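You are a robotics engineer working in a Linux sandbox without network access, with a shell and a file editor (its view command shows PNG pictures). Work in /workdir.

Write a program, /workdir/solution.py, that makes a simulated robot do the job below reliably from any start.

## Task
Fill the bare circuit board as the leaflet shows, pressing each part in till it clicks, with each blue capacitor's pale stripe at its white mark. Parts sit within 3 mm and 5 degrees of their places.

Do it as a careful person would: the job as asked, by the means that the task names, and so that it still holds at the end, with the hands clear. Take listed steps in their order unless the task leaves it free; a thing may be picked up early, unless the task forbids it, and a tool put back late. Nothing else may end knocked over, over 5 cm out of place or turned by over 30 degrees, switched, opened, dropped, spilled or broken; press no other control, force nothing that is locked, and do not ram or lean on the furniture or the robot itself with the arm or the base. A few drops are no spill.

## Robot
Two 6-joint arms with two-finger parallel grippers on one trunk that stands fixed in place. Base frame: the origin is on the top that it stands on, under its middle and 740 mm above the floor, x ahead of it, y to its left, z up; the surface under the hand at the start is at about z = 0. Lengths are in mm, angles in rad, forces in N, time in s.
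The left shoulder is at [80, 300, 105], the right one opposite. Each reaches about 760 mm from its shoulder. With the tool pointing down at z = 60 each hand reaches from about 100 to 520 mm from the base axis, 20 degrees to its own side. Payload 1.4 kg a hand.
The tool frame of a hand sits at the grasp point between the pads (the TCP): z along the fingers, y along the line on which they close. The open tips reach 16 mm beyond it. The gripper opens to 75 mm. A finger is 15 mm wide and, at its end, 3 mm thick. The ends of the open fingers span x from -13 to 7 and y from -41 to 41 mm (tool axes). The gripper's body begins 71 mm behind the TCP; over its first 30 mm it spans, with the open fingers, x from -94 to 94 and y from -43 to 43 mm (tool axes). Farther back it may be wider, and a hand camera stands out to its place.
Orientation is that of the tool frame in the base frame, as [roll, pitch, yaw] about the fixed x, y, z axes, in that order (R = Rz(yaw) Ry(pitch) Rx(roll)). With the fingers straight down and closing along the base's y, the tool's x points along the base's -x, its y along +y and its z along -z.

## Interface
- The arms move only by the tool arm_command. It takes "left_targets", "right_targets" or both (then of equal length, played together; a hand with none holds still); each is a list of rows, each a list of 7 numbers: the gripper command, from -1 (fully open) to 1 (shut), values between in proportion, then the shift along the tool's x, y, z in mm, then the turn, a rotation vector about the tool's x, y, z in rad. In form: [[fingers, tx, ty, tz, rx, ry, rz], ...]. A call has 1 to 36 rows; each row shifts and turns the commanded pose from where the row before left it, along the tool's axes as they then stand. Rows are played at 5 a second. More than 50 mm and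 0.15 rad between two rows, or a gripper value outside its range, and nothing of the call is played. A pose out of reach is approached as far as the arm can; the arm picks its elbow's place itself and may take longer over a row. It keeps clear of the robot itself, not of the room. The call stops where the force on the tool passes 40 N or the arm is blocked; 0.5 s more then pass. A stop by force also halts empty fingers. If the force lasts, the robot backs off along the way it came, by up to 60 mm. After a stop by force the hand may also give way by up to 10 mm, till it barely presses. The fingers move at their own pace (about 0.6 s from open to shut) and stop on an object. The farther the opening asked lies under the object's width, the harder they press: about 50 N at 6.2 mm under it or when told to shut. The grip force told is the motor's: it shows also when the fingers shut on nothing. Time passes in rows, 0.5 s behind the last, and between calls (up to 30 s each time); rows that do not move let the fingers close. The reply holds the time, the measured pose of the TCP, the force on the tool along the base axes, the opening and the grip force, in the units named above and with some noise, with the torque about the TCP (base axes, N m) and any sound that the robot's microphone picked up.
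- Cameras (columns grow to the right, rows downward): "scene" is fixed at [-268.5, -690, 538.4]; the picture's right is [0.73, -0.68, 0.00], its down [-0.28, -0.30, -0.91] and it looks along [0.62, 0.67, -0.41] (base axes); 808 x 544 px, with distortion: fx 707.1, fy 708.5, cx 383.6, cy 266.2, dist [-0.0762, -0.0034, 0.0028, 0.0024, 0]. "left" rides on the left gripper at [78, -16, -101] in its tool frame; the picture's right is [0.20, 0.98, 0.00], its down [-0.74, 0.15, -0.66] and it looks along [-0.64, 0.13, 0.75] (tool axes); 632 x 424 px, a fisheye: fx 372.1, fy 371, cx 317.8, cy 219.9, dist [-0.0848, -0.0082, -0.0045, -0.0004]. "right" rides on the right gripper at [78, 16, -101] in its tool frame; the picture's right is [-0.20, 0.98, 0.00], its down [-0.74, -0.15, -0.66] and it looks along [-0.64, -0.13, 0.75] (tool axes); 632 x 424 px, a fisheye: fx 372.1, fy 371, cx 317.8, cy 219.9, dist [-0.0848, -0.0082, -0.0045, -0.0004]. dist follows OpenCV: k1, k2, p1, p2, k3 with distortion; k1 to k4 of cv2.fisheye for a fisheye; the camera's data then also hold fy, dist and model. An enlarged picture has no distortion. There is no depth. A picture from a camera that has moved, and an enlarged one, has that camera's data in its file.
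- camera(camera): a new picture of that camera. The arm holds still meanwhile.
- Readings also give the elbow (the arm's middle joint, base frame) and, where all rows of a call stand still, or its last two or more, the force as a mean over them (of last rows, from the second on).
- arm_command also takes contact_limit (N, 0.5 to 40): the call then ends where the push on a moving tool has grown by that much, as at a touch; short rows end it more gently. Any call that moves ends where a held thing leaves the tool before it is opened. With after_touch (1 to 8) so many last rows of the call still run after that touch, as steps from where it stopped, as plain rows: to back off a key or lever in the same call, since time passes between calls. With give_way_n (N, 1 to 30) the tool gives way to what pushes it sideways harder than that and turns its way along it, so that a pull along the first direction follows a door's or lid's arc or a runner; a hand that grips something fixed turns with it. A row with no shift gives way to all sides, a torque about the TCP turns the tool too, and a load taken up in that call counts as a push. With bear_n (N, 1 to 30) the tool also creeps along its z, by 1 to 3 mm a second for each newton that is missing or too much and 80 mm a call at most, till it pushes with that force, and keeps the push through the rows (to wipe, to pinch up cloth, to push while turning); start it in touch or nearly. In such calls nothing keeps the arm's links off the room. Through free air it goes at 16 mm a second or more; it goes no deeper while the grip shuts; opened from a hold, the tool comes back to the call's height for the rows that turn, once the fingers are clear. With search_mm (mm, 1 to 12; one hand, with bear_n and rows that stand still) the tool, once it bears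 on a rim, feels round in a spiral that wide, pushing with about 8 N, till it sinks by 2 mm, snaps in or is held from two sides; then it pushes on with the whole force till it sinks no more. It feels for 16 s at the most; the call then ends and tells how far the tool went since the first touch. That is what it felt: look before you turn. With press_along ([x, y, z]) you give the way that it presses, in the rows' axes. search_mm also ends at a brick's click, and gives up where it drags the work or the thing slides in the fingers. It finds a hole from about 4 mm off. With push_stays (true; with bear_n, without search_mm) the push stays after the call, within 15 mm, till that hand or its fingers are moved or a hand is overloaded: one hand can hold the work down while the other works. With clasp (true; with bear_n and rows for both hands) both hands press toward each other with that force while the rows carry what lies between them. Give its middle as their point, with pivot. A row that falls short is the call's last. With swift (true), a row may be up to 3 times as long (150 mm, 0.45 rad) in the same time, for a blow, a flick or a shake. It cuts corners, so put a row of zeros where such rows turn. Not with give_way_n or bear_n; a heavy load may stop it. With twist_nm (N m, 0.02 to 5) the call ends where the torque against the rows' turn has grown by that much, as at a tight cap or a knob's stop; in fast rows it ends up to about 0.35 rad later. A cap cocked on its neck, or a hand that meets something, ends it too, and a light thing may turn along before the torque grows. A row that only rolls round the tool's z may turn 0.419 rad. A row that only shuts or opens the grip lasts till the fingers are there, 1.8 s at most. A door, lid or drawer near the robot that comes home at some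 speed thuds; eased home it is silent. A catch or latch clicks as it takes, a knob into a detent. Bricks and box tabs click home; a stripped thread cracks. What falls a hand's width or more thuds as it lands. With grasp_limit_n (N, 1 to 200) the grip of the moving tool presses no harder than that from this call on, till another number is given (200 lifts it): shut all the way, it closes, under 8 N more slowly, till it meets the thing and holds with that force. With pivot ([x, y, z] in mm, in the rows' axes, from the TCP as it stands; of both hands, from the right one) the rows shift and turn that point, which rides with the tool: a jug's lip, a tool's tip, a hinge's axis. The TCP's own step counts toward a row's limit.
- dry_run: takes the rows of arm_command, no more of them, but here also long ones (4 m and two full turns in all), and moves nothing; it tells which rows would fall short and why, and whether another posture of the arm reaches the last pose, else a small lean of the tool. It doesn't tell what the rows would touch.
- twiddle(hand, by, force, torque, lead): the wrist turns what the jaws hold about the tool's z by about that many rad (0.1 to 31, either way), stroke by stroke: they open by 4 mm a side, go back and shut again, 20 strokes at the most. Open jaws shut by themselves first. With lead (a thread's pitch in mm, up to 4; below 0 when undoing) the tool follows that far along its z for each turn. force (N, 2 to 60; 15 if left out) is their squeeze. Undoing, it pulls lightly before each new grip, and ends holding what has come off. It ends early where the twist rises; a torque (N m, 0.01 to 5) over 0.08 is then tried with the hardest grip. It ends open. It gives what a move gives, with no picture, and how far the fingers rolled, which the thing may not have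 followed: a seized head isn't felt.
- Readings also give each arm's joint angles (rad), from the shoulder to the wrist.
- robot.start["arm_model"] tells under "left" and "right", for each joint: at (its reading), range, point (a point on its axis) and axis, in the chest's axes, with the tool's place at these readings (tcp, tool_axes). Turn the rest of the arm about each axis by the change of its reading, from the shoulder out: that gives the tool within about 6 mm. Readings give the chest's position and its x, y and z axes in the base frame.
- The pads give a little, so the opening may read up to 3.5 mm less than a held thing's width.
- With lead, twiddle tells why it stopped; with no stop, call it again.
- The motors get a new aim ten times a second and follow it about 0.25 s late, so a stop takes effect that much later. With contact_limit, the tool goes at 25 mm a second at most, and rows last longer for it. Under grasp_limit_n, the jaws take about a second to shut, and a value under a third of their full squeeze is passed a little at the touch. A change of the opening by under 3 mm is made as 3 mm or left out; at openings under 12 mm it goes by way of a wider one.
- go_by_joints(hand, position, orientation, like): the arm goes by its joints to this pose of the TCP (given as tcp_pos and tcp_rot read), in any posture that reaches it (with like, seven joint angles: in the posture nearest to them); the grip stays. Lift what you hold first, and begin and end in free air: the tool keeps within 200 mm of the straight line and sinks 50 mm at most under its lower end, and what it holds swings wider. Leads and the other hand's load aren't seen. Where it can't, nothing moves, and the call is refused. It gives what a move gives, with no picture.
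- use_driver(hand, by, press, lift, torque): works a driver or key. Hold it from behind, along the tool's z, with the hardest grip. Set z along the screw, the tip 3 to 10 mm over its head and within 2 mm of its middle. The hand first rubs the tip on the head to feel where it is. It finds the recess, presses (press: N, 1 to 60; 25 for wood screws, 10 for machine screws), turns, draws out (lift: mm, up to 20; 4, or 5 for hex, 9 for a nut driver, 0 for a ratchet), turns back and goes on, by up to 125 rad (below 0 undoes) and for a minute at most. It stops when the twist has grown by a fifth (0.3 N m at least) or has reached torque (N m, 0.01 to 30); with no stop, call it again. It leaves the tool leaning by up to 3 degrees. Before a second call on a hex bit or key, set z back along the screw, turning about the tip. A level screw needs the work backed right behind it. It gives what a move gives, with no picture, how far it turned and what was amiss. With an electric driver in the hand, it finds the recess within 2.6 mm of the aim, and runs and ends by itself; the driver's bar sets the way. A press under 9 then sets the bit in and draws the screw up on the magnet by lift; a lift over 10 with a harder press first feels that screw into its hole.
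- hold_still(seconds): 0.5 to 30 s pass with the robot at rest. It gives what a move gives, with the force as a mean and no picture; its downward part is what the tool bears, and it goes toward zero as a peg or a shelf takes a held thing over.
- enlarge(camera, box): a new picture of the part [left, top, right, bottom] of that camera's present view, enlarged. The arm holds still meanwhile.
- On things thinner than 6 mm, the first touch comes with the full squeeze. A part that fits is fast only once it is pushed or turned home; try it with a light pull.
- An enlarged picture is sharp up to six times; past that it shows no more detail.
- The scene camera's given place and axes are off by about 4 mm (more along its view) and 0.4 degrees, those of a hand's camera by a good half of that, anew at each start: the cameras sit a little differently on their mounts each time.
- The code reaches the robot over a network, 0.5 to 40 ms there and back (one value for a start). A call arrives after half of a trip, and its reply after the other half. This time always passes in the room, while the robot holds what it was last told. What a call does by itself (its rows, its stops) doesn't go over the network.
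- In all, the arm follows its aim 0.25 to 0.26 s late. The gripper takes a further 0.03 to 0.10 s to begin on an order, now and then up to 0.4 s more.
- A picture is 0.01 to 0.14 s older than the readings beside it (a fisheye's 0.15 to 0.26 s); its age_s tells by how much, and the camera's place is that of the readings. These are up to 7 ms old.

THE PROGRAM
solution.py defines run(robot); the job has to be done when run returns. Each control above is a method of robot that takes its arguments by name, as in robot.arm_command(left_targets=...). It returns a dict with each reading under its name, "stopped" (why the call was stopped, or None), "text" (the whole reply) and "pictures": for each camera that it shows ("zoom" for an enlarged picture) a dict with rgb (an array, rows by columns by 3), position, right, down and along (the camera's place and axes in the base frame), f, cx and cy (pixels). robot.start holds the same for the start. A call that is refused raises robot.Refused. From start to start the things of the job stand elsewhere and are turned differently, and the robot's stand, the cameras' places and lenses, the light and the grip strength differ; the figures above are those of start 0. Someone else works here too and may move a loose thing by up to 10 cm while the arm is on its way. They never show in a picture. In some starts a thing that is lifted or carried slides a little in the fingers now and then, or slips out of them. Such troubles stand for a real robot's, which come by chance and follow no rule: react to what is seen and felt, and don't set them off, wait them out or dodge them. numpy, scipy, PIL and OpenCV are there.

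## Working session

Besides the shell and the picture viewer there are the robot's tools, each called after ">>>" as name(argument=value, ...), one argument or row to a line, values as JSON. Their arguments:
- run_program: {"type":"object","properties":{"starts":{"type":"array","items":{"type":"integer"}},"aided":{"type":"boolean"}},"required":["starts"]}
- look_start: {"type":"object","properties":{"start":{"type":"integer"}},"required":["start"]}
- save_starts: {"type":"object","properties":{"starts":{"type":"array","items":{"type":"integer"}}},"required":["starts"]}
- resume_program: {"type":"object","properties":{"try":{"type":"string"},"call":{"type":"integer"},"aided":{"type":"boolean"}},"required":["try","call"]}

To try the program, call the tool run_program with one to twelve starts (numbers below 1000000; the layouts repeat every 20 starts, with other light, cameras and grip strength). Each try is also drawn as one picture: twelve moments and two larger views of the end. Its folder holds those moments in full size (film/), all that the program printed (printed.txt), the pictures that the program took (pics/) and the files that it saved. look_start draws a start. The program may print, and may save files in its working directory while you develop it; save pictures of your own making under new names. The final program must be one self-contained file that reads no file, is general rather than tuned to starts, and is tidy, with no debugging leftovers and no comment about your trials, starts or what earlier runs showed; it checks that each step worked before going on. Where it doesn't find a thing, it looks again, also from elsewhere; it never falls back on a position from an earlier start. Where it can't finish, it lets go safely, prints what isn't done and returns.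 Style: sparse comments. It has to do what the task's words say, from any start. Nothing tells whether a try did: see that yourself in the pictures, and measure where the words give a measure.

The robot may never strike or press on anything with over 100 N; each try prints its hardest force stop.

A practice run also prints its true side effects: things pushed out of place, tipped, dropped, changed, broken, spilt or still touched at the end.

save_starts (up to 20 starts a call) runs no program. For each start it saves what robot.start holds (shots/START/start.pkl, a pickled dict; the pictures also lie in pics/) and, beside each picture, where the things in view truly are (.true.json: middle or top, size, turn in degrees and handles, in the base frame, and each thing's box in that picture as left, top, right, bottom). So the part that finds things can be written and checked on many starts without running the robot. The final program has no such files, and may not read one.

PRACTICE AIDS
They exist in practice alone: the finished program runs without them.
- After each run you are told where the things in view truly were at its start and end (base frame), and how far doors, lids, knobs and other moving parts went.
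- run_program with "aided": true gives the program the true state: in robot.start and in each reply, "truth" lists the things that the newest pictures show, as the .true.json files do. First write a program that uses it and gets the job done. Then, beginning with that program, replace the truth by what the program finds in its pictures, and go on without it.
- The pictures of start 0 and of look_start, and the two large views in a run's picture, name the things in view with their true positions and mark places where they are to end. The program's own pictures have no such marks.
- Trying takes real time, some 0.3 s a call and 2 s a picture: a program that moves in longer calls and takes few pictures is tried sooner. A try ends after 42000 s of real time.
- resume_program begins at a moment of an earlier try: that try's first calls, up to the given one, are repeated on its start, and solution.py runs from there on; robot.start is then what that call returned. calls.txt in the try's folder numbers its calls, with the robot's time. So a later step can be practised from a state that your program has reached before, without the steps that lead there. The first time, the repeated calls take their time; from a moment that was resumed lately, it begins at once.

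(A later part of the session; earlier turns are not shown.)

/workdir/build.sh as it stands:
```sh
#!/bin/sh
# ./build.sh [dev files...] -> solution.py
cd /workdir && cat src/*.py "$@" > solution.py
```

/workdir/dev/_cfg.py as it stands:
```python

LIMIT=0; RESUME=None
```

```bash
cd /workdir && cat src/e_arm.py
```

```text
# ---------------------------------------------------------------- the arms

OPEN = 75.
STRETCHED = .8
SAG = np.array([0, .8, -.7, 5.5, 6, 0]) * 1e-3
BACKLASH = np.array([2.3, .25, .25, .25, .5, .5]) * 1e-3
STICTION = np.array([3.5, 5, 7, 7, 4, 4]) * 1e-3
# The errors of an arm: its joints' offsets, its camera's mount, the controller's own correction, its sag, and its foot's place.
ERROR_SPREAD = np.r_[[.04] * 6, [2.5] * 3, [.005] * 3, 2, 3, 4, .01, .02, .015, [5e-4] * 3, 2e-3, 3e-3, 1e-3, 150, 150]
UNMODELLED = np.diag(np.repeat([.35, .0013], 3) ** 2)
ROOM = Body([lathe([(60, 0), (60, 75)], 'other', sides=10), box(60, 60, (0, 700), 'other'),
             box((780, 900), 2000, (0, 900), 'other'), box((0, 900), (580, 900), (0, 220), 'other')]
            + [box((24, 96), (y - 100, y + 100), (0, 20), 'other') for y in (300, -300)])


class Setback(Exception):
    """A step did not work out; the job looks again and goes on from what it then finds."""


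class Balked(Setback):
    """The robot would not go on, to keep clear of itself."""


def weight_torques(q):
    upper = q[..., 1]
    fore = upper + q[..., 2] - np.pi / 2
    hand = fore + q[..., 3] - np.pi / 2
    wrist = -(.87 + .88 * np.cos(q[..., 4])) * np.sin(hand)
    elbow = wrist + 5.4 * np.cos(fore) + 1.6 * np.sin(fore)
    return np.stack([0 * upper, elbow + 9.1 * np.sin(upper), elbow, wrist, -.6 * np.sin(q[..., 4]) * np.cos(hand), 0 * upper], -1)


def between(A, B, step=20., swing=.1):
    """Poses along the straight line from A to B, without A."""
    spin = log6(inv(A) @ B)[3:]
    count = int(max(1, np.ceil(norm(B[:3, 3] - A[:3, 3]) / step), np.ceil(norm(spin) / swing)))
    share = np.arange(1, count + 1)[:, None] / count
    poses = A @ exp6(share * np.r_[0, 0, 0, spin])
    poses[:, :3, 3] = A[:3, 3] + share * (B[:3, 3] - A[:3, 3])
    return poses


def densify(path, step=40., swing=.135):
    """Joint positions along a path, without its start, close enough together to be rows."""
    if slack(np.array(path)).min() < -.15:
        raise Setback('an arm cannot go that way')
    out = []
    for a, b in zip(path, path[1:]):
        poses = forward(np.linspace(a, b, 13))
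        count = np.ceil(12 * max(norm(np.diff(poses[:, :3, 3], axis=0)).max() / step,
                                 angle_between(poses[1:], poses[:-1]).max() / swing, 1e-3))
        out += list(np.linspace(a, b, int(count) + 1)[1:])
    return np.array(out)


def told_pose(picture):
    return pose(Rotation.from_matrix(np.array([picture[k] for k in ('right', 'down', 'along')]).T).as_matrix(), picture['position'])


def finger_pairs(opening, count=None):
    """Points on both fingers in the tool's frame, for each opening."""
    points = FINGER_POINTS[:count] + np.multiply.outer(opening, [[0, .5, 0]])
    return np.concatenate([points, points * (1, -1, 1)], -2)


class Arm:
    """One arm: its readings, its calibration against the board, its moves and its camera."""

    def __init__(self, robot, name):
        self.robot, self.name, self.side, self.other = robot, name, SIDE[name], None
        self.foot = pose(position=np.array(robot.start['chest position']) + (60, 300 * self.side, 0))
        self.base = shift(-380) @ self.foot
        self.errors, self.doubt, self.sightings = 0 * ERROR_SPREAD, np.diag(ERROR_SPREAD ** 2), []
        self.motors, self.q, self.clicks = None, None, 0
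        self.note(robot.start)
        self.aim, self.command, self.adrift, self.trail = self.q, forward(self.q), False, []
        self.opening, self.load = OPEN, None
        self.home = np.array([.12 * self.side, -.05, 1.45, 1., 0, 0])
        picture = robot.start['pictures'][name]
        self.mount = inv(self.foot @ forward(self.q)) @ told_pose(picture)
        self.palm, self.palm_balls = palm(self.mount)
        self.wide, self.gain = View(picture), np.ones(3)

    def note(self, reply):
        j = self.joints = reply[self.name + '_joint angles']
        q = np.array([-self.side * j[0], j[1], j[3], j[4], self.side * (j[5] - np.pi / 2), self.side * j[6]])
        miss = reply[self.name + '_tcp_pos'] - (self.foot @ forward(q))[:3, 3]
        self.turn_motors(q + np.linalg.pinv(jacobian(q)[:3]) @ miss)
        self.width = reply[self.name + '_width']
        self.clicks += bool(re.search('heard.*(snap|click)', reply.get('text', '')))

    def turn_motors(self, motors):
        """The links trail the motors by their backlash."""
        self.motors, self.q = motors, motors if self.q is None else np.clip(self.q, motors - BACKLASH, motors + BACKLASH)

    @property
    def parked(self):
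        return np.abs(self.aim - self.home).max() < .02

    # -- where things truly are

    def true_joints(self, q, errors):
        """The controller makes up for the offsets by one motion of the tool, as far as a small change of the joints gives it."""
        change = joint_rates(q, errors[..., 12:18] + (errors[..., 2:3] + errors[..., 3:4]) * (232, 0, 0, 0, 0, 0))
        q = q + change / np.maximum(np.abs(change).max(-1, keepdims=True) / .15, 1)
        torques = weight_torques(q)
        return q + errors[..., :6] + (SAG + errors[..., 18:24]) * torques + 1.3e-3 * np.tanh(10 * torques) * (0, 0, 0, 1, 1, 0)

    @property
    def stand(self):
        return shift(*self.errors[24:]) @ self.base

    def tool_at(self, q):
        return self.stand @ forward(self.true_joints(q, self.errors))

    @property
    def tool(self):
        return self.tool_at(self.q)

    def lens(self, errors=None):
        errors = self.errors if errors is None else errors
        return pose(position=errors[..., 6:9]) @ self.mount @ exp6(errors[..., 6:12] * [0, 0, 0, 1, 1, 1])

    def joints_for(self, T):
        true = backward(inv(self.stand) @ T)
        q = true - self.errors[:6]
        for _ in range(5):
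            q = q + true - self.true_joints(q, self.errors)
        return q

    def camera_slopes(self, q):
        """The camera's poses at these joint readings, and how each calibration error moves them."""
        errors = self.errors + 1e-5 * np.eye(len(self.errors) + 1, len(self.errors), -1)
        cameras = shift(*errors[:, 24:].T) @ self.base @ forward(self.true_joints(q[:, None], errors)) @ self.lens(errors)
        return cameras[:, 0], np.swapaxes(twist_at(cameras[:, :1, :3, 3], cameras[:, 1:] @ inv(cameras[:, :1])), 1, 2) / 1e-5

    def learn(self, view, information):
        """Fit the joint offsets, the stand and the camera's mount to all the camera poses seen so far."""
        self.sightings.append((view.q, view.T, information @ np.linalg.inv(np.eye(6) + UNMODELLED @ information)))
        q, seen, weights = map(np.array, zip(*self.sightings))
        trust = np.ones(len(q))
        for step in range(4):
            cameras, slopes = self.camera_slopes(q)
            miss = twist_at(cameras[:, :3, 3], seen @ inv(cameras))
            if step > 1:
                trust = 1 / (1 + np.einsum('ni,nij,nj->n', miss, weights, miss) / 25)
            weighted = np.swapaxes(slopes, 1, 2) @ weights * trust[:, None, None]
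            self.doubt = np.linalg.inv((weighted @ slopes).sum(0) + np.diag(ERROR_SPREAD ** -2))
            self.errors = self.errors + self.doubt @ ((weighted @ miss[..., None]).sum(0)[:, 0] - self.errors / ERROR_SPREAD ** 2)

    # -- what the arm takes up

    def hand_bodies(self, T, opening):
        return [(FINGERS[s], T @ shift(y=s * opening / 2)) for s in (1, -1)] + [(self.palm, T)]

    def bodies(self, q=None, opening=None):
        *links, tool = (self.stand @ T for T in link_frames(self.true_joints(self.q if q is None else q, self.errors)))
        links[0] = links[0] @ shift(-20)
        return list(zip(LINKS, links)) + self.hand_bodies(tool, self.width if opening is None else opening)

    def carried(self):
        return [(self.load.kind.body, self.tool @ self.load.grip)] if self.load else []

    def hand_balls(self, opening, thin=1):
        fingers = finger_pairs(opening)[::thin]
        return np.concatenate([fingers, self.palm_balls[:, :3]]), np.r_[np.zeros(len(fingers)), self.palm_balls[:, 3]]

    def body_gap(self, q, scene, most=15.):
        """Room that the links have in the scene, and that the hand has from its own arm."""
        frames = link_frames(self.true_joints(q, self.errors))
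        balls = np.concatenate([apply(self.stand @ T, points) for T, points in zip(frames, LINK_BALLS)], -2)
        gap = clearance(scene, balls, 52, most)
        points, radii = self.hand_balls(40, 5)
        for body, T in zip(LINKS[:2], (frames[0] @ shift(-20), frames[1])):
            gap = np.minimum(gap, clearance([(body, np.eye(4))], apply(inv(T) @ frames[-1], points), radii + 10, most))
        return gap

    def told_balls(self, q):
        """Middles and radii of balls round the links and the hand, where the readings have them."""
        *links, tool = (self.foot @ T for T in link_frames(q))
        hand = np.r_[[(0, 0, 12, 8), (-25, 0, -30, 18)], self.palm_balls[[0, 4, 12, 25, 29, 30, 31, -1]]]
        middles = np.concatenate([apply(T, points) for T, points in zip(links + [tool], LINK_BALLS + [hand[:, :3]])], -2)
        return middles, np.r_[np.full(middles.shape[-2] - len(hand), 52), hand[:, 3]]

    def berth(self, q, others):
        """Room beyond what the controller keeps between the arms, at worst over the other's postures; it lets only the hands meet."""
        (mine, radii), (theirs, _) = self.told_balls(q), self.other.told_balls(np.array(others))
        reach = np.where(np.maximum.outer(radii, radii) < 52, -np.inf, np.add.outer(radii, radii) + 20)
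        return np.min([(norm(mine[..., None, :] - balls) - reach).min((-1, -2)) for balls in theirs], 0)

    def gap(self, q, scene, most=15., as_now=True):
        points, radii = self.hand_balls(max(self.opening, self.width) if as_now else 40)
        if self.load and as_now:
            extra = apply(self.load.grip, self.load.kind.points)
            points, radii = np.concatenate([points, extra]), np.r_[radii, np.zeros(len(extra))]
        gap = np.minimum(clearance(scene, apply(self.tool_at(q), points), radii, most), self.body_gap(q, scene, most))
        return np.minimum(gap, self.berth(q, [self.other.q, self.other.aim])) if as_now else gap

    # -- moving

    def play(self, qs, **options):
        """Send joint positions as rows."""
        qs = densify([self.aim, *np.clip(qs, LOW + .002, HIGH - .002)], 46, .142)
        for at in range(0, len(qs), 36):
            chunk, rows, command = qs[at:at + 36], [], self.command
            for T in forward(chunk):
                # The controller rounds each row, so the next row makes up for it.
                step = log6(inv(command) @ T)
                rows.append([1 - 2 * self.opening / OPEN, *step[:3].round(1).tolist(), *step[3:].round(4).tolist()])
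                command = command @ exp6(rows[-1][1:])
            reply = self.robot.arm_command(**{self.name + '_targets': rows}, **options)
            short = re.search(r'out of reach\D*(\d*)', reply['text'])
            for q in chunk[:-1] if not (reply['stopped'] or short) else []:
                self.turn_motors(np.clip(self.motors, q - 2 * STICTION, q + 2 * STICTION))
            self.note(reply)
            self.other.note(reply)
            passed, self.aim, self.command = [self.aim, *chunk], chunk[-1], command
            if reply['stopped']:
                for arm in (self, self.other):
                    arm.halt_at(arm.motors)
                raise Setback(f"the {self.name} arm stopped: {reply['stopped']}")
            if short:
                row = min(int(short[1] or 0), len(chunk))
                way = np.linspace(*passed[row - 1:row + 1], 20) if row else [self.motors]
                self.halt_at(min(way, key=lambda q: norm(q - self.motors)))
                raise Balked(f'the {self.name} arm could not reach')

    def halt_at(self, q):
        self.aim, self.command, self.adrift = q, forward(q), True

    def reset_command(self):
        """After a stop or many rows the commanded pose is known only roughly; this sets it outright."""
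        T = self.foot @ self.command
        with contextlib.suppress(self.robot.Refused):
            reply = self.robot.go_by_joints(hand=self.name, position=T[:3, 3].tolist(), like=list(self.joints),
                                            orientation=Rotation.from_matrix(T[:3, :3]).as_euler('xyz').tolist())
            self.note(reply)
            self.other.note(reply)
            self.adrift = False

    def follow(self, path, step=40.):
        qs = list(densify([self.aim, *path], step))
        last = [self.aim, *qs][-2]
        self.play(qs[:-1] + [.35 * last + .65 * qs[-1], .08 * last + .92 * qs[-1], qs[-1], qs[-1]])

    def glide(self, T, step=8.):
        """Go in a straight line, with the command ahead of each joint by its friction."""
        path = self.joints_for(between(self.tool, T, step))
        if slack(path).min() < -.02:
            raise Setback(f'the {self.name} arm cannot go that way')
        self.follow(path + .8 * STICTION * np.clip((path[-1] - self.q) / .003, -1, 1))

    def away(self, T, move, pivot=np.zeros(3)):
        """Joint positions from a pose along a straight move; where the wrist runs out, the tool leans about the pivot."""
        pivot, path, least = apply(T, pivot), [], 0
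        axis = unit(np.cross(pivot - self.stand[:3, 3], UP))
        leaning = about(pivot, np.outer(np.radians(np.arange(0, 45, 2)), np.r_[0, 0, 0, axis])) @ T
        for step in np.linspace(0, move, int(norm(move) / 9) + 2):
            options = self.joints_for(pose(position=step) @ leaning[least:least + 5])
            good = np.flatnonzero(slack(options) > .02)
            if not len(good):
                break
            path.append(options[good[0]])
            least += good[0]
        return path

    def set_opening(self, opening):
        self.opening = float(np.clip(opening, 0, OPEN))
        self.play([self.aim] * 5)

    def route(self, goal, scene, margin=14.):
        """Joint positions to pass on a free way to the goal, or None."""
        ends = self.gap(np.array([self.q, goal]), scene, margin)

        def free(a, b):
            qs = densify([a, b], 14, .09)
            places = self.tool_at(qs)[:, :3, 3]
            allowed = [gap - 1 + .15 * norm(places - self.tool_at(q)[:3, 3]) for gap, q in zip(ends, (self.q, goal))]
            return (self.gap(qs, scene, margin) >= np.minimum(np.minimum(*allowed), margin - 1)).all()

        def raised(q):
            T = self.tool_at(q)
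            options = [q, *self.joints_for(np.array([shift(z=50) @ T, T @ shift(z=-50)])),
                       q - (0, .15, .05, 0, 0, 0), q - (0, .35, .15, 0, 0, 0), q - (0, .6, .1, 0, 0, 0)]
            return [o for o in options if slack(o) > 0 or o is q]

        def length(path):
            return norm(np.diff([self.q, *path], axis=0) * (1, 1, 1, .5, .4, .3)).sum()

        known = {}

        def passable(path):
            for a, b in zip([self.q, *path], path):
                key = a.tobytes() + b.tobytes()
                if key not in known:
                    known[key] = np.array_equal(a, b) or free(a, b)
                if not known[key]:
                    return False
            return True

        pairs = sorted(([a, b, goal] for a in raised(self.q) for b in raised(goal)), key=length)
        detours = (self.q + goal) / 2 + RANDOM.normal(0, 1, (200, 6)) * (.4, .4, .4, .4, .4, .6) - (0, .3, .1, 0, 0, 0)
        detours = detours[slack(detours) > .05]
        detours = detours[self.gap(detours, scene, margin) >= margin][:12]
        longer = sorted(([a, via, b, goal] for a, b, _ in pairs for via in detours), key=length)
        return next(filter(passable, pairs + [[*self.trail[-2::-1], goal]] + longer), None)

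    def travel(self, goal, scene, path=None):
        for berth in (20, 40, 60):
            path = path or self.route(goal, scene) or self.route(goal, scene, 8)
            if path is None:
                break
            try:
                self.trail = [self.q] + [q for q, before in zip(path, [None, *path]) if q is not before and q is not self.q]
                self.follow(self.trail[1:])
                return (self.adrift or self.parked) and self.reset_command()
            except Balked:
                path = None
                scene = scene + [(body, pose(position=offset) @ T) for body, T in self.other.bodies()[2:]
                                 for offset in berth * np.vstack([np.eye(3), -np.eye(3)])]
        raise Setback(f'the {self.name} arm has no free way')

    def settle(self, T, point=np.zeros(3), within=.7):
        """Work against the joints' friction till a point of the tool is where the pose T has it."""
        goal, levers = self.joints_for(T), np.maximum(norm(jacobian(self.q, point)[:3].T), 60)
        for leeway in (1, 1, 1.2, 1.5, 1.8, 2.2, 2.6, 3):
            if norm(apply(self.tool, point) - apply(T, point)) < within * leeway and angle_between(self.tool, T) < .015 * leeway:
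                break
            miss, ahead = goal - self.q, self.aim - self.q
            push = np.sign(miss) * np.maximum(np.sign(miss) * ahead, .6 * STICTION) + .8 * miss
            self.play([self.q + np.where(np.abs(miss) * levers > .5 * within * leeway, np.clip(push, -.025, .025), .7 * ahead)] * 2)
        return norm(apply(self.tool, point) - apply(T, point))

    # -- looking

    def outlooks(self, targets, distance, elevation, count=4000):
        """Joint positions that show a target above the fingers, with the direction that each looks from."""
        around, up = RANDOM.uniform(0, 2 * np.pi, count), np.radians(RANDOM.uniform(*elevation, count))
        targets = np.atleast_2d(targets)[RANDOM.integers(len(np.atleast_2d(targets)), size=count)]
        cameras = (pose(position=targets) @ turn(Z, around) @ turn(Y, np.pi / 2 + up) @ shift(z=-RANDOM.uniform(*distance, count))
                   @ turn(Z, RANDOM.uniform(-np.pi, np.pi, count)) @ turn(Y, RANDOM.uniform(-.25, .25, count))
                   @ turn(X, -RANDOM.uniform(.28, .38, count)))
        q = self.joints_for(cameras @ inv(self.lens()))
        keep = (slack(q) > .08) & (q[:, 1] > -1) & (q[:, 2] > STRETCHED)
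        return q[keep], cameras[keep]

    def look(self, point=None, radius=None):
        """A wide picture, or an enlarged one of a ball."""
        if point is None:
            picture = self.robot.camera(camera=self.name)['pictures'][self.name]
        else:
            local = apply(inv(self.tool @ self.lens()), point)
            centre, half = self.wide.project_local(local), np.clip(self.wide.focus[0] * radius / norm(local), 40, 200)
            centre = np.clip(centre, half / 2, self.wide.size - half / 2)
            bounds = np.r_[np.maximum(centre - half, 0), np.minimum(centre + half, self.wide.size - 1)]
            picture = self.robot.enlarge(camera=self.name, box=[int(v) for v in bounds])['pictures']['zoom']
        self.turn_motors(backward(inv(self.foot) @ told_pose(picture) @ inv(self.mount)))
        view = View(picture, self.tool @ self.lens(), self.hand_bodies(inv(self.lens()), self.width)[:2] + [(RAILS, inv(self.lens()))],
                    self.bodies()[:2] + self.other.bodies())
        slopes = self.camera_slopes(self.q[None])[1][0]
        view.sureness = np.linalg.inv(slopes @ self.doubt @ slopes.T + 2 * UNMODELLED)
        view.gain, view.q = self.gain, self.q
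        return view
```

```bash
cd /workdir && cat dev/replaygauge.py; cat dev/mk.sh; cat dev/run.py; ls dev runs | head -150
```

```text
import sys; sys.path.insert(0,'/workdir/dev')
from replaysurvey import *
run='055_start514'
job,views,r,allf=survey(run); job.surveyed=True
left,right=job.arms
queue=[f for f in allf if 644<=num(f)<=922]
def nxt(camera,box=None):
    r.f=queue.pop(0); p=pic(r.f); return {'pictures':{camera:p,'zoom':p}}
r.camera=r.enlarge=nxt
for pl in LEAFLET[:7]:
    p=Part(pl[0],seat(*pl)); p.place=pl; job.seated.append(p)
def setq(arm,f): arm.turn_motors(backward(inv(arm.foot) @ told_pose(pic(f)) @ inv(arm.mount)))
right.width=9; left.width=18
setq(right,queue[0]); setq(left,queue[1])
fixes={right:job.fix_of(right)}; fixes[left]=job.fix_of(left)
goal=seat(*LEAFLET[7]); part=Part(RESISTOR,goal); setq(right,queue[0])
part.grip=inv(fixes[right]@right.tool)@shift(z=PIN+2)@goal; right.load=part
REC=[]; tr=Hands.track
def track(self,part,T,views,spread,held=False):
    f=tr(self,part,T,views,spread,held); REC.append((n,T,views,spread,f)); return f
Hands.track=track
while queue:
    setq(right,queue[0]); n=num(queue[0])
    fit=job.gauge(right,part,goal,fixes)
    if not fit: print(n,None); continue
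    part.grip=inv(right.tool)@inv(fixes[right])@fit.each[0]
    m=Misfit(RESISTOR,fit.T,goal); off=apply(fit.T,feet(RESISTOR))-apply(goal,feet(RESISTOR))
    print(n,*off,'rot',log6(fit.T@inv(goal))[3:]*57.3,'tool',log6(fixes[right]@right.tool@inv(T0))[3:]*57.3 if 'T0' in dir() else '', 'e%.2f'%fit.edges,[k for k in('in_line','entered','near','at_rim') if getattr(m,k)],flush=True)
    F0=F0 if 'F0' in dir() else fixes[left]; print('       board moved',twist_at(goal[:3,3],F0@inv(fixes[left]))*np.repeat([1,57.3],3))
    if 'T0' not in dir(): T0=fixes[right]@right.tool; print(T0.round(2).tolist(), 'part in tool',part.grip[:3,3])

tiles=[]
for n,T,views,spread,f in [x for x in REC if x[0] in (651,741,809)]:
    for v,own in zip(views,f.each):
        c=v.project(goal[:3,3]+6*UP); h=int(19*v.scale(goal[:3,3])); k=520/(2*h)
        im=cv2.warpAffine(np.uint8(np.minimum(v.rgb*1.7,255)),np.array([[k,0,260-k*c[0]],[0,k,260-k*c[1]]]),(520,520),flags=cv2.INTER_CUBIC)
        for body,TT,col in ((RESISTOR.body,own,(255,0,0)),(BOARD,np.eye(4),(255,0,255))):
            for p in v.project(shown_edges(v,body,TT,job.things()+[(RESISTOR.body,own)])[0]): cv2.circle(im,tuple(np.int32((p-c)*k+260.5)),1,col,-1)
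        tiles.append(im)
cv2.imwrite('dev/s1.png',np.vstack([np.hstack(tiles[0::2]),np.hstack(tiles[1::2])])[...,::-1])
pickle.dump((REC,job.things(),goal),open('dev/g514.pkl','wb'))
#!/bin/bash
# mk.sh LIMIT [try call]
cd /workdir
if [ -n "$2" ]; then R="('$2',$3)"; else R=None; fi
printf "\nLIMIT=$1; RESUME=$R\n" > dev/_cfg.py
./build.sh dev/run.py dev/_cfg.py $EXTRA

import sys,pickle,time,io,os,traceback,re
SEEN=set(); MOVES=[]; TRUTH=[]
LOG=[]; CALLS=[0]; T00=[0]
def pack(v): return dict(new=1,jpg=cv2.imencode('.png',v.rgb)[1],T=v.T,focus=v.focus,middle=v.middle,bend=v.bend,sureness=v.sureness,name=v.name,gain=v.gain,riding=[T for b,T in v.riding],standing=[T for b,T in v.standing])
def shared():
    S={'ROOM':ROOM,'RAILS':RAILS}
    for k in KINDS: S['k'+k.name]=k
    for i,p in enumerate(LEAFLET): S[f'p{i}']=p
    return S
def dump_job(job):
    S={id(v):k for k,v in shared().items()}; S[id(job.robot)]='robot'
    class P(pickle.Pickler):
        def persistent_id(s,o): return S.get(id(o)) or (('cls',o.__name__) if isinstance(o,type) and globals().get(o.__name__) is o and o.__name__!='Rotation' else None)
    f=io.BytesIO(); P(f).dump(job); return f.getvalue()
def load_job(data,robot):
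    S=dict(shared(),robot=robot)
    class U(pickle.Unpickler):
        def persistent_load(s,k): return globals()[k[1]] if isinstance(k,tuple) else S[k]
    job=U(io.BytesIO(data)).load(); job.__dict__.setdefault('mishaps',[]); job.__dict__.setdefault('unseen',[])
    for a in job.arms:
        if len(a.errors)==24 and a.sightings:
            class V: pass
            S=a.sightings; a.errors=0*ERROR_SPREAD; a.base=shift(-380)@a.foot
            for n in (2,4,8,len(S),len(S)):
                a.sightings=S[:n-1]; v=V(); v.q,v.T,W=S[n-1]; a.learn(v,W@np.linalg.inv(np.eye(6)-UNMODELLED@W))
    return job
class Counted:
    def __init__(s,r): s.r=r; s.start=r.start; s.Refused=r.Refused; s.t=0
    def __getattr__(s,n):
        def f(**k):
            CALLS[0]+=1; o=getattr(s.r,n)(**k); s.t=o.get('time_s',s.t); TRUTH[:]=o.get('truth') or TRUTH
            if n=='arm_command':
                h='left' if 'left_targets' in k else 'right'
                odd=[l for l in o['text'].split('\n') if not l.startswith(('time_s','left_','right_','chest'))and l.strip()]
                odd=[l for l in odd if re.sub(r'[-\d.]+','',l) not in SEEN or 'heard' in l or 'short' in l]; SEEN.update(re.sub(r'[-\d.]+','',l) for l in odd)
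                if odd or o['stopped']: say('   !',h,o['stopped'],odd)
            return o
        return f
def truth_of(T,kind):
    b=[t for t in TRUTH if t['name']=='bare board']; c=[t for t in TRUTH if kind.name.split()[-1] in t['name'] and 'centre' in t]
    if not b or not c: return ''
    B=np.array(b[0]['centre'])*(1,1,0); t=min(c,key=lambda t:norm(np.array(t['centre'])-B-T[:3,3]))
    return 'T(%.1f %.1f %.1f) tilt %s'%(*(np.array(t['centre'])-B),t.get('tilt'))
def say(*a): OUT.write(' '.join(str(x) for x in (CALLS[0],)+a)+'\n'); OUT.flush()
def wrap(cls,name,before=None,after=None):
    f=getattr(cls,name)
    def g(self,*a,**k):
        if before: before(self,*a,**k)
        o=f(self,*a,**k)
        if after: after(o,self,*a,**k)
        return o
    setattr(cls,name,g)
def instrument():
    def tracked(fit,job,part,T,views,spread,held=False):
        LOG.append(dict(tag='track',call=CALLS[0],kind=part.kind.name,T=T,spread=spread,views=[pack(v) for v in views],fit=fit and dict(vars(fit),kind=None),scene=[(p.kind.name,p.T) for p in job.loose+job.seated if p is not part]))
        c=apply(T,part.kind.middle)
        if fit: say('   fit',f'#{len(LOG)-1} e{fit.edges:.2f} c{fit.colour:.2f}',*[twist_at(c,e@inv(T))*np.repeat([1,57.3],3) for e in fit.each])
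        else: say('   fit',f'#{len(LOG)-1} NONE')
    wrap(Hands,'track',after=tracked)
    def inspected(o,job,point,kinds,radius,without=None):
        fit,views=o; LOG.append(dict(tag='inspect',call=CALLS[0],point=point,kinds=[k.name for k in kinds],fit=fit and dict(vars(fit),kind=fit.kind.name),views=[pack(v) for v in views],scene=[(p.kind.name,p.T) for p in job.loose+job.seated]))
        say(' inspect',f'#{len(LOG)-1}',point,fit and f'{fit.kind.name} q{fit.quality:.2f} lead{fit.lead:.0f} n{len(views)}')
    wrap(Cell,'inspect',after=inspected)
    def gauged(fit,job,arm,part,goal,fixes):
        if not fit: return
        m=Misfit(part.kind,fit.T,goal); miss=apply(fit.T,feet(part.kind))-apply(m.goal,feet(part.kind))
        say({'press':'  probe','comes_free':'  lift'}.get(sys._getframe(2).f_code.co_name,'  peck'),' '.join(str(x) for x in miss),log6(fit.T@inv(m.goal))[3:]*57.3,'IN'*int(m.entered),len(fixes),truth_of(fit.T,part.kind))
    wrap(Hands,'gauge',after=gauged)
    def planned(o,job,parts,places,ease=0):
        leg,p=o; say('plan',parts[0].kind.name,ease,leg and f"{leg.giver.name[0]}{leg.taker.name[0] if leg.taker else ''}{'' if leg.place else '>put'} {leg.cost:.1f}",f'{time.process_time()-T00[0]:.0f}s')
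    wrap(Planner,'plan',lambda *a,**k:T00.__setitem__(0,time.process_time()),planned)
    for n in('pick','hand_over','put_down','insert','find','find_again','set_aside','recover','push_home'): wrap(Job,n,lambda job,*a,n=n:say(' '+n,f't={job.robot.t:.0f}'))
    N=[0]
    def sighted(view,job,arm,point=None,radius=None,unsure=False):
        if unsure:
            LOG.append(dict(tag='sight',call=CALLS[0],views=[pack(view)],fit=None,q=view.q,scene=[(p.kind.name,p.T) for p in job.loose+job.seated]))
            c=view.eye+150*view.T[:3,2]; say('   sight',f'#{len(LOG)-1}',arm.name,twist_at(c,view.T@inv(OLD[0]))*np.repeat([1,57.3],3),twist_at(c,view.T@inv(arm.tool@arm.lens()))[:3])
    OLD=[0]; wrap(Arm,'look',None,lambda v,arm,*a:(OLD.__setitem__(0,v.T),setattr(v,'name',arm.name))); wrap(Cell,'sight',after=sighted)
    def moved(text,arm,qs,**k):
        MOVES.append((CALLS[0],arm.name,np.array(qs),arm.motors,arm.force,sys._getframe(2).f_code.co_name))
        if MOVES[-1][-1]=='press': say('   press',(arm.q-arm.aim)*1e3,arm.force,(arm.tool@sys._getframe(2).f_locals["part"].grip)[:3,3])
        elif MOVES[-1][-1]=='slide':
            L=sys._getframe(2).f_locals; say('   slide',L['pull'],apply(arm.tool_at(arm.q-L['push']*FLEX),L['foot'])-L['end'],arm.force)
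        elif np.abs(arm.q-arm.aim).max()>.035: say('   OFF',arm.name,(arm.q-arm.aim)*1e3)
    wrap(Arm,'play',after=moved)
    wrap(Arm,'note',None,lambda o,arm,r:setattr(arm,'force',np.array(r[arm.name+'_contact_force'])))
    wrap(Arm,'settle',lambda arm,T,point=np.zeros(3),*a,**k:N.__setitem__(0,(CALLS[0],norm(apply(arm.tool,point)-apply(T,point)))),lambda o,arm,*a,**k:say('   settle',f'{N[0][1]:.1f}->{o:.1f} in {CALLS[0]-N[0][0]}'))
    wrap(Arm,'set_opening',None,lambda o,arm,w,**k:say('   width',arm.name,f'{w:.1f} {arm.width:.1f}'))
    wrap(Arm,'reset_command',None,lambda o,arm:(arm.adrift or not arm.parked or np.abs(arm.q-arm.aim).max()>.015) and say('   reset',arm.name,arm.adrift,(arm.q-arm.aim)*1e3))
    wrap(Job,'step',lambda job,places:CK.__setitem__(CALLS[0],dump_job(job)))
    rec=Job.recover
    def recover(job):
        if sys.exc_info()[0] and not issubclass(sys.exc_info()[0],Setback): say('SETBACK',traceback.format_exc())
        rec(job)
    Job.recover=recover
    NS=[0]
    def told(s,*a):
        say('SETBACK',*a); Exception.__init__(s,*a); NS[0]+=1
        if NS[0]>36: raise KeyboardInterrupt
    Setback.__init__=told
CK={}
import builtins
def print(*a):
    if str(a[0]).startswith('Not done'): say(*a)
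def run(robot):
    global OUT
    np.set_printoptions(precision=1,suppress=True,linewidth=200); cv2.setNumThreads(1)
    OUT=open('trace.txt','w'); instrument(); robot=Counted(robot); job=None
    try:
        if RESUME:
            CALLS[0]=RESUME[1]; job=load_job({k:v for f in __import__('glob').glob(f'/workdir/runs/{RESUME[0]}/ck*.pkl') for k,v in pickle.load(open(f,'rb')).items()}[RESUME[1]],robot)
        else:
            job=Job(robot)
        if LIMIT:
            step=Job.step; n0=len(job.seated)
            def limited(self,places):
                if len(self.seated)>=n0+LIMIT: raise KeyboardInterrupt
                step(self,places)
            Job.step=limited
        job.work(); job.finish()
    except KeyboardInterrupt: pass
    except Exception: say(traceback.format_exc()); builtins.print(traceback.format_exc()[-600:])
    finally:
        if job: CK[CALLS[0]]=dump_job(job)
        pickle.dump(MOVES,open('moves.pkl','wb')); K=list(CK.items())
        for i in range(0,len(K),20): pickle.dump(dict(K[i:i+20]),open(f'ck{i//20:02d}.pkl','wb'))
        for i in range(0,len(LOG),16): pickle.dump(LOG[i:i+16],open(f'log{i//16:02d}.pkl','wb'))
    builtins.print(len(job.seated),'seated',CALLS[0],'calls',round(time.process_time()),'s cpu')
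dev:
_cfg.py
anch.py
anch2.py
anchortest.py
aniso.py
aniso2.py
balk.py
balk2.py
balk3.py
base0.py
berth.py
bias.py
board0.py
board_only.py
cal0.py
caldata.pkl
caldata.py
calmod.py
cam0.py
cands.py
cands2.py
chk.py
chokebase.py
chokeland.py
chokesearch.py
choketest.py
chokeview.py
closed.py
collect.py
depthstat.py
det.py
dims.py
dist.py
drift.py
e10.py
e2.py
e3.py
e4.py
e5.py
e6.py
e7.py
e8.py
e9.py
end_313.png
fade.py
fade2.py
fade3.py
fade4.py
final_047.py
final_052.py
fitall.py
fits.pkl
flex.py
fric.py
furn.py
g514.pkl
heat
heats.py
homeoff.py
k0.py
leads.py
leads2.py
left_313.png
lib.py
lift1.py
mem.py
mid.py
miss.py
mk.sh
nearplan.py
offs.py
offs2.py
offs3.py
offs4.py
order_048.png
pecks.py
plantest.py
presses.py
probeanchor.py
recal.py
recrate.py
refit.py
reinspect.py
relayview.py
replaycal.py
replaygauge.py
replaysurvey.py
rerun.py
resid.py
rises.py
rivals.py
run.py
s1.png
s2.png
seatbias.py
seq.py
shape.py
sheet.py
show.py
sight.pkl
simsearch.py
soft.py
src_029
src_030
src_035
src_036
src_037
src_040
src_042
src_043
src_045
src_046
src_047
src_052
sub.py
sum.py
survey.py
t.py
t1.py
tex.py
v.py
wander.py
watchtest.py
watchtest2.py
watchtest3.py
why.py
whyseat.py
x1.py
z.py

runs:
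003_start8
004_start8
005_start8
006_start8
007_start8
008_start8
009_start8
010_start8
011_start8
012_start8
013_start0
013_start3
014_start3
014_start8
015_start3
015_start8
016_start8
017_start5
```

```bash
cd /workdir && sed -i '$d' dev/replaygauge.py && time python dev/replaygauge.py 2>&1 | cut -c1-200 | tail -70
```

```text
648 [-2.2  1.1  8.3] [-2.4  1.1  8.4] rot [1.1 2.5 1.1] tool  e0.60 ['near']
       board moved [-0. -0.  0.  0.  0.  0.]
[[-0.0, -1.0, 0.02, -47.82], [-1.0, 0.0, 0.02, 24.34], [-0.02, -0.02, -1.0, 73.42], [0.0, 0.0, 0.0, 1.0]] part in tool [-2.2  0.7 31.1]
651 [-1.5  1.1  5.7] [-1.6  1.1  5.7] rot [0.1 1.3 0.6] tool [-0.9 -2.4 -0.9] e0.59 ['near', 'at_rim']
       board moved [ 0.2 -0.   0.  -0.   0.  -0. ]
663 [-1.6  1.1  5.7] [-1.6  1.1  5.7] rot [-0.1  0.1  0.4] tool [-1.  -3.7 -1.3] e0.53 ['near', 'at_rim']
       board moved [ 0.4 -0.2  0.  -0.   0.  -0.1]
676 [-1.6  1.   5.7] [-1.7  1.   5.7] rot [-0.3  0.3  0.4] tool [-1.  -3.8 -1.6] e0.53 ['near', 'at_rim']
       board moved [ 0.5 -0.2 -0.  -0.   0.  -0.1]
683 [-1.7  1.1  5.7] [-1.8  1.1  5.8] rot [0.  0.6 0.5] tool [-1.  -3.6 -1.7] e0.60 ['near', 'at_rim']
       board moved [ 0.6 -0.2 -0.  -0.  -0.  -0.1]
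690 [-1.7  1.   5.8] [-1.7  1.   5.7] rot [-0.1 -0.   0.6] tool [-1.1 -3.7 -1.8] e0.51 ['near', 'at_rim']
       board moved [ 0.6 -0.2  2.2 -0.1  1.1 -0.1]
707 [-1.7  0.9  5.7] [-1.7  0.9  5.7] rot [0.1 0.3 0.3] tool [-0.7 -4.1 -2.1] e0.57 ['near', 'at_rim']
       board moved [ 0.2 -0.1  0.1 -0.   0.  -0.1]
723 [-1.8  1.   5.7] [-1.8  1.   5.7] rot [0.  0.3 0.1] tool [-0.8 -4.1 -2.4] e0.53 ['near', 'at_rim']
       board moved [ 0.5 -0.2  0.  -0.   0.  -0.1]
741 [-1.8  0.9  5.7] [-1.8  0.9  5.7] rot [-0.   0.1  0. ] tool [-0.6 -4.3 -2.5] e0.53 ['near', 'at_rim']
       board moved [ 0.6 -0.2  0.  -0.   0.  -0.1]
748 [-2.7  0.9  5.9] [-2.7  0.9  5.9] rot [0.4 2.1 0.5] tool [-0.5 -4.5 -2.5] e0.52 ['at_rim']
       board moved [ 1.2 -0.2  1.1  0.   0.6 -0.2]
756 [-2.6  0.8  5.9] [-2.7  0.8  5.9] rot [0.3 1.1 1.1] tool [-0.4 -4.8 -2.5] e0.51 ['at_rim']
       board moved [ 1.5 -0.   2.6  0.   1.3 -0.3]
777 [-2.5  0.8  5.2] [-2.5  0.8  5.3] rot [0.8 2.8 0.3] tool [-0.8 -4.4 -2.5] e0.56 ['near', 'at_rim']
       board moved [ 0.4 -0.1  0.1 -0.1  0.1 -0.1]
783 [-2.7  0.9  5.3] [-2.8  0.9  5.4] rot [0.8 4.  0.7] tool [-0.9 -4.4 -2.4] e0.52 ['at_rim']
       board moved [ 1.1 -0.1  1.1 -0.   0.5 -0.2]
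787 [-2.9  1.   5.1] [-3.   1.   5.2] rot [1.  5.3 1. ] tool [-0.8 -4.6 -2.4] e0.50 []
       board moved [ 0.9 -0.   1.8 -0.   0.9 -0.2]
809 [-2.6  0.9  4.8] [-2.7  0.9  4.8] rot [0.4 1.2 0.7] tool [-1.6 -8.2 -2.6] e0.54 ['at_rim']
       board moved [ 0.5  0.   0.1 -0.   0.  -0.1]
816 [-2.7  1.1  5. ] [-2.9  1.1  5. ] rot [0.3 1.4 1.3] tool [-1.5 -8.2 -2.4] e0.54 ['at_rim']
       board moved [ 0.5  0.3  1.   0.   0.5 -0.3]
822 [-2.7  1.   5. ] [-2.9  1.   5. ] rot [0.1 1.3 1.4] tool [-1.5 -8.3 -2.3] e0.51 ['at_rim']
       board moved [ 0.3  0.4  1.3  0.   0.7 -0.3]
846 [-2.6  0.8  4.8] [-2.7  0.8  4.7] rot [-0.3  0.5  1. ] tool [-2.1 -8.8 -2.9] e0.55 ['at_rim']
       board moved [ 0.5  0.1  0.2 -0.2  0.2 -0.2]
852 [-2.7  0.9  4.9] [-2.8  0.9  4.8] rot [-0.5  1.   1. ] tool [-2.2 -8.5 -2.7] e0.54 ['at_rim']
       board moved [ 0.8 -0.   0.  -0.1  0.  -0.2]
859 [-2.7  1.   5.1] [-2.9  1.   5.1] rot [-0.5  0.7  1.6] tool [-2.  -8.8 -2.5] e0.54 ['at_rim']
       board moved [ 0.9  0.2  1.3  0.   0.6 -0.3]
882 [-2.6  0.8  4.8] [-2.7  0.8  4.7] rot [-0.5  0.6  0.7] tool [-2.  -8.7 -3.2] e0.54 ['at_rim']
       board moved [ 0.8  0.1  0.1 -0.2  0.2 -0.2]
889 [-2.8  0.9  4.9] [-2.9  0.9  4.8] rot [-0.4  1.2  1.3] tool [-2.1 -8.5 -2.8] e0.54 ['at_rim']
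       board moved [ 0.4  0.3  0.  -0.   0.  -0.3]
897 [-2.6  0.9  4.8] [-2.8  0.9  4.8] rot [-0.5  0.8  1.6] tool [-2.  -8.5 -2.6] e0.49 ['at_rim']
       board moved [ 0.5  0.4  0.7  0.   0.3 -0.4]
921 [-2.6  0.8  4.8] [-2.7  0.8  4.8] rot [-0.1 -0.1  0.9] tool [-1.9 -8.7 -3.4] e0.54 ['at_rim']
       board moved [ 1.   0.1 -0.  -0.1  0.1 -0.3]
real	0m40.612s
user	0m42.713s
sys	0m0.721s
```

```bash
cd /workdir && cat src/c_vision.py | sed -n 1,216p
```

```text
# ---------------------------------------------------------------- pictures

def sample(image, pixels):
    flat = pixels.reshape(-1, pixels.shape[-2], 2).astype(np.float32)
    values = cv2.remap(image, flat, None, cv2.INTER_LINEAR, borderMode=cv2.BORDER_REPLICATE)
    return values.reshape(pixels.shape[:-1] + image.shape[2:])


def blur(image, sigma):
    return cv2.GaussianBlur(image, (0, 0), sigma)


class View:
    """A picture with its camera's pose, how sure that pose is, and what of the robot stood in it."""

    def __init__(self, picture, T=np.eye(4), riding=(), standing=()):
        self.rgb, self.T, self.riding, self.standing = picture['rgb'], T, list(riding), list(standing)
        self.focus = np.array([picture['f'], picture.get('fy', picture['f'])])
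        self.size = np.array(self.rgb.shape[1::-1])
        self.bend = picture['dist'] if picture.get('model') == 'fisheye' else None
        self.middle = np.array([picture['cx'], picture['cy']]) - (.5 if self.bend is None else .85)
        self.sureness = np.diag(1 / np.repeat([.8, .003], 3) ** 2)
        self.gain, self.q = np.ones(3), None

    @property
    def eye(self):
        return self.T[:3, 3]

    @property
    def robot(self):
        return [(body, self.T @ T) for body, T in self.riding] + self.standing

    def bent(self, angle):
        return angle * np.polyval([*self.bend[::-1], 1], angle * angle)

    def project_local(self, points):
        flat, depth = points[..., :2], points[..., 2]
        if self.bend is None:
            return flat / np.maximum(depth, 1)[..., None] * self.focus + self.middle
        off = norm(flat) + 1e-9
        return flat * (self.bent(np.minimum(np.arctan2(off, depth), 1.35)) / off)[..., None] * self.focus + self.middle

    def project(self, points):
        return self.project_local((points - self.eye) @ self.T[:3, :3])

    def rays(self, pixels):
        flat = (pixels - self.middle) / self.focus
        if self.bend is not None:
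            angles, off = np.linspace(0, 1.35, 200), norm(flat) + 1e-9
            flat = flat * (np.tan(np.interp(off, self.bent(angles), angles)) / off)[..., None]
        return unit(np.concatenate([flat, np.ones(flat.shape[:-1] + (1,))], -1)) @ self.T[:3, :3].T

    def holds(self, pixels, border=3):
        inside = ((pixels > border) & (pixels < self.size - 1 - border)).all(-1)
        return inside if self.bend is None else inside & (norm(pixels - self.middle) < .52 * self.size[0] - border)

    def scale(self, point):
        """Pixels to the millimetre at a point."""
        ray = unit(point - self.eye)
        across = unit(np.cross(ray, self.T[:3, 0]))
        return norm(self.project(point + np.array([across, np.cross(ray, across)])) - self.project(point)).mean()

    def blurred(self, sigma):
        return self.blur_level(max(int(round(2 * np.log2(sigma))), -1))

    @functools.lru_cache(24)
    def blur_level(self, level):
        return blur(np.float32(self.rgb), 2 ** (level / 2))


def shown_edges(view, body, T, scene, thin=1):
    """The body's edge samples that the view shows, in world terms."""
    edges = body.edges[::thin]
    towards = unit(apply(inv(T), view.eye) - edges[:, :3])
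    a, b = np.einsum('ij,ij->i', towards, edges[:, 6:9]), np.einsum('ij,ij->i', towards, edges[:, 9:12])
    lengths = edges[:, 12] * norm(np.cross(towards, edges[:, 3:6]))
    lengths = lengths * np.where(a * b < 0, 1, edges[:, 13] * np.clip(4 * np.minimum(a, b) - .2, 0, 1))
    keep = lengths > .2 * edges[:, 12]
    points = apply(T, edges[:, :3])
    keep[keep] = view.holds(view.project(points[keep]), 5)
    points, along = points[keep], edges[keep, 3:6] @ T[:3, :3].T
    across = unit(np.cross(along, points - view.eye))
    seen = in_sight([(body, T)] + scene, view.eye, points)
    for side in (-1, 1):
        seen[seen] = in_sight(view.robot, view.eye, points[seen] + side * across[seen], 1.5)
    return points[seen], along[seen], across[seen], lengths[keep][seen], edges[keep, 14][seen]


def match_edges(view, points, along, across, lengths, bright, reach):
    """How far across each edge sample the picture's own edge lies, and how clear it is (0 to 1)."""
    centre = view.project(points)
    side, run = view.project(points + across) - centre, view.project(points + along) - centre
    step = np.maximum(reach / 8, .5 / norm(side))
    taps = np.arange(-11, 12)
    spread = unit(run) * (lengths * norm(side))[:, None]
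    pixels = (centre[:, None, None] + (side * step[:, None])[:, None, None] * taps[:, None]
              + spread[:, None, None] * np.array([-.33, 0, .33])[:, None, None])
    profile = sample(view.blurred(.8 * np.median(step * norm(side))), pixels).mean(1)
    change = profile[:, 4:] + profile[:, 3:-1] - profile[:, 1:-3] - profile[:, :-4]
    strength = np.where(bright[:, None] == 0, norm(change), np.maximum(change.sum(-1) * np.sign(bright)[:, None], 0) / 1.7)
    inner = strength[:, 1:-1]
    contrast = inner / (profile[:, 3:-3].mean(-1) + 40)
    clear = contrast ** 2 / (contrast ** 2 + .1 ** 2) * ((inner > strength[:, :-2]) & (inner >= strength[:, 2:]))
    offsets = taps[3:-3] * step[:, None]
    best = (clear * contrast ** .25 * np.exp(-(offsets / np.maximum(reach, 4 * step)[:, None]) ** 2)).argmax(1)
    rows = np.arange(len(best))
    before, at, after = (strength[rows, best + k] for k in range(3))
    finer = np.clip((before - after) / np.minimum(2 * (before - 2 * at + after), -1e-6), -.5, .5)
    smear = np.sign(bright) * np.hypot(bright, np.hypot(1 / norm(side), 1.2 * step)) - bright
    return offsets[rows, best] + finer * step + smear, clear[rows, best], 1 / norm(side)


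def edge_pull(view, edges, centre, reach):
    """Normal equations for the motion about centre that lays the edges on the picture's, and their support."""
    points, _, across, lengths, _ = edges
    if len(points) < 3:
        return np.zeros((6, 6)), np.zeros(6), 0.
    offsets, clear, pixel = match_edges(view, *edges, reach)
    spread = np.hypot(.1, .45 * pixel)
    fit = clear / (1 + (offsets / np.maximum(reach / 2.5, 1.5 * spread)) ** 2) ** 2
    rows = np.concatenate([across, np.cross(points - centre, across)], 1)
    weighted = rows.T * (fit * lengths / 6 / spread ** 2)
    return weighted @ rows, weighted @ offsets, fit @ lengths / lengths.sum()


def moved_edges(edges, motion):
    points, along, across, *rest = edges
    return apply(motion, points), along @ motion[:3, :3].T, across @ motion[:3, :3].T, *rest


def best_shift(view, edges):
    """The shift of the camera, of up to a centimetre and a half, that brings the most edges onto some contrast."""
    points, _, across, lengths, _ = (column[::len(column) // 500 + 1] for column in edges)
    tone = np.log(view.blurred(.7 * view.scale(points.mean(0))) + 40)
    shifts = grid(*[np.arange(-15, 15.1, 1.5)] * 2, np.arange(-9, 10, 4.5)) @ view.T[:3, :3].T
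    contrast = norm(np.subtract(*[sample(tone, view.project(points + side * across - shifts[:, None])) for side in (1, -1)]))
    return shifts[np.argmax(contrast ** 2 / (contrast ** 2 + .15 ** 2) @ lengths)]


def anchor(view, scene, landmarks, reaches, least, search=False):
    """Correct the camera's pose by the landmarks' edges; returns the information in them and how much of them agreed."""
    parts = [shown_edges(view, body, T, scene) for body, T in landmarks]
    edges = [np.concatenate(column) for column in zip(*parts)]
    start, total = view.T, np.zeros(6)
    sureness = np.diag(np.repeat([3, .012], 3) ** -2.) if search else view.sureness
    if search:
        if edges[3].sum() < 600:
            return None
        view.T = pose(position=best_shift(view, edges)) @ view.T
    for reach in reaches:
        H, pull, support = edge_pull(view, edges, view.eye, reach)
        step = np.linalg.solve(H + sureness, -pull - sureness @ total)
        view.T, total = about(view.eye, step) @ view.T, total + step
    if support < least:
        view.T = start
        return None
    view.sureness = sureness + H
    return H, support * edges[3].sum(), support


def find_board(view, margin, turns):
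    """Search the picture for the board's print; returns the match's strength and the camera pose it implies."""
    def detail(image):
        return blur(image, 1.2) - blur(image, 5)

    print_ = np.zeros((130 * 8, 190 * 8), np.uint8)
    for loop, bright in silkscreen():
        cv2.fillPoly(print_, [np.int32((loop[:, 1::-1] + (95, 65)) * 8)], int(bright > 0))
    print_ = detail(cv2.resize(np.float32(print_), (190, 130), interpolation=cv2.INTER_AREA))
    xs, ys = np.arange(-65 - margin, 65 + margin) + .5, np.arange(-95 - margin, 95 + margin) + .5
    plane = sample(np.float32(view.rgb), view.project(grid(xs, ys, [BOARD_TOP]).reshape(len(xs), len(ys), 3)))
    green = blur(np.float32(blur(plane[..., 1] - 1.15 * plane[..., 0], 3) > 0), 2)
    plane = np.clip(detail(plane[..., 0]), -12, 20) * green + RANDOM.normal(0, .7, green.shape).astype(np.float32)
    found = []
    for angle, scale in grid(turns, (.88, .94, 1, 1.06, 1.12)):
        turned = cv2.warpAffine(print_, cv2.getRotationMatrix2D((94.5, 64.5), angle, scale), (190, 130))
        _, strength, _, place = cv2.minMaxLoc(cv2.matchTemplate(plane, turned, cv2.TM_CCORR_NORMED))
        found.append((strength, angle, scale, place))
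    strength, angle, scale, (column, row) = max(found)
    motion = shift(row - margin, column - margin) @ turn(Z, np.radians(angle))
    camera = inv(motion) @ view.T
    camera[:3, 3] = (camera[:3, 3] - BOARD_TOP * UP) / scale + BOARD_TOP * UP
    return strength, camera


def locate_board(view, margin):
    """Set the view's pose from a rough one by the board; returns the information in it, or None."""
    guess = view.T
    for margin, turns in [(margin, range(-30, 31, 3))] * (margin > 50) + [(40, range(-8, 9, 2))] * (margin > 10):
        view.T = find_board(view, margin, turns)[1]
    for reaches in ((8, 6, 6, 5, 4, 3), (4, 3, 3, 2, 2, 1.2, .8, .6)):
        view.sureness = np.diag(np.repeat([15, .05], 3) ** -2.)
        agreed = anchor(view, FURNITURE, LANDMARKS, reaches, 0)
    if agreed[2] > .38 and agreed[1] > 1000:
        return agreed[0]
    view.T, view.sureness = guess, np.diag(np.repeat([15, .05], 3) ** -2.)
    return None


def pixel_grid(view, step):
    return grid(*[np.arange(step / 2 - .5, size - step / 2, step) for size in view.size])


def white_balance(views, scene):
    """The gains that give the pallet its usual colour in these pictures."""
    colours = []
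    for view in views:
        pixels = pixel_grid(view, 8)
        pixels = pixels[view.holds(pixels)]
        bare = cast(scene + view.robot, view.eye, view.rays(pixels))[1] == PAINTS.index('pallet')
        colours += list(sample(view.rgb, pixels[None])[0][bare] + 1.)
    colours = np.array(colours)
    tint = np.median((colours / colours[:, 1:2])[colours.max(1) <= max(250, np.percentile(colours.max(1), 20))], 0)
    return np.array([154, 150, 130]) / tint / np.median(colours[:, 1])
```

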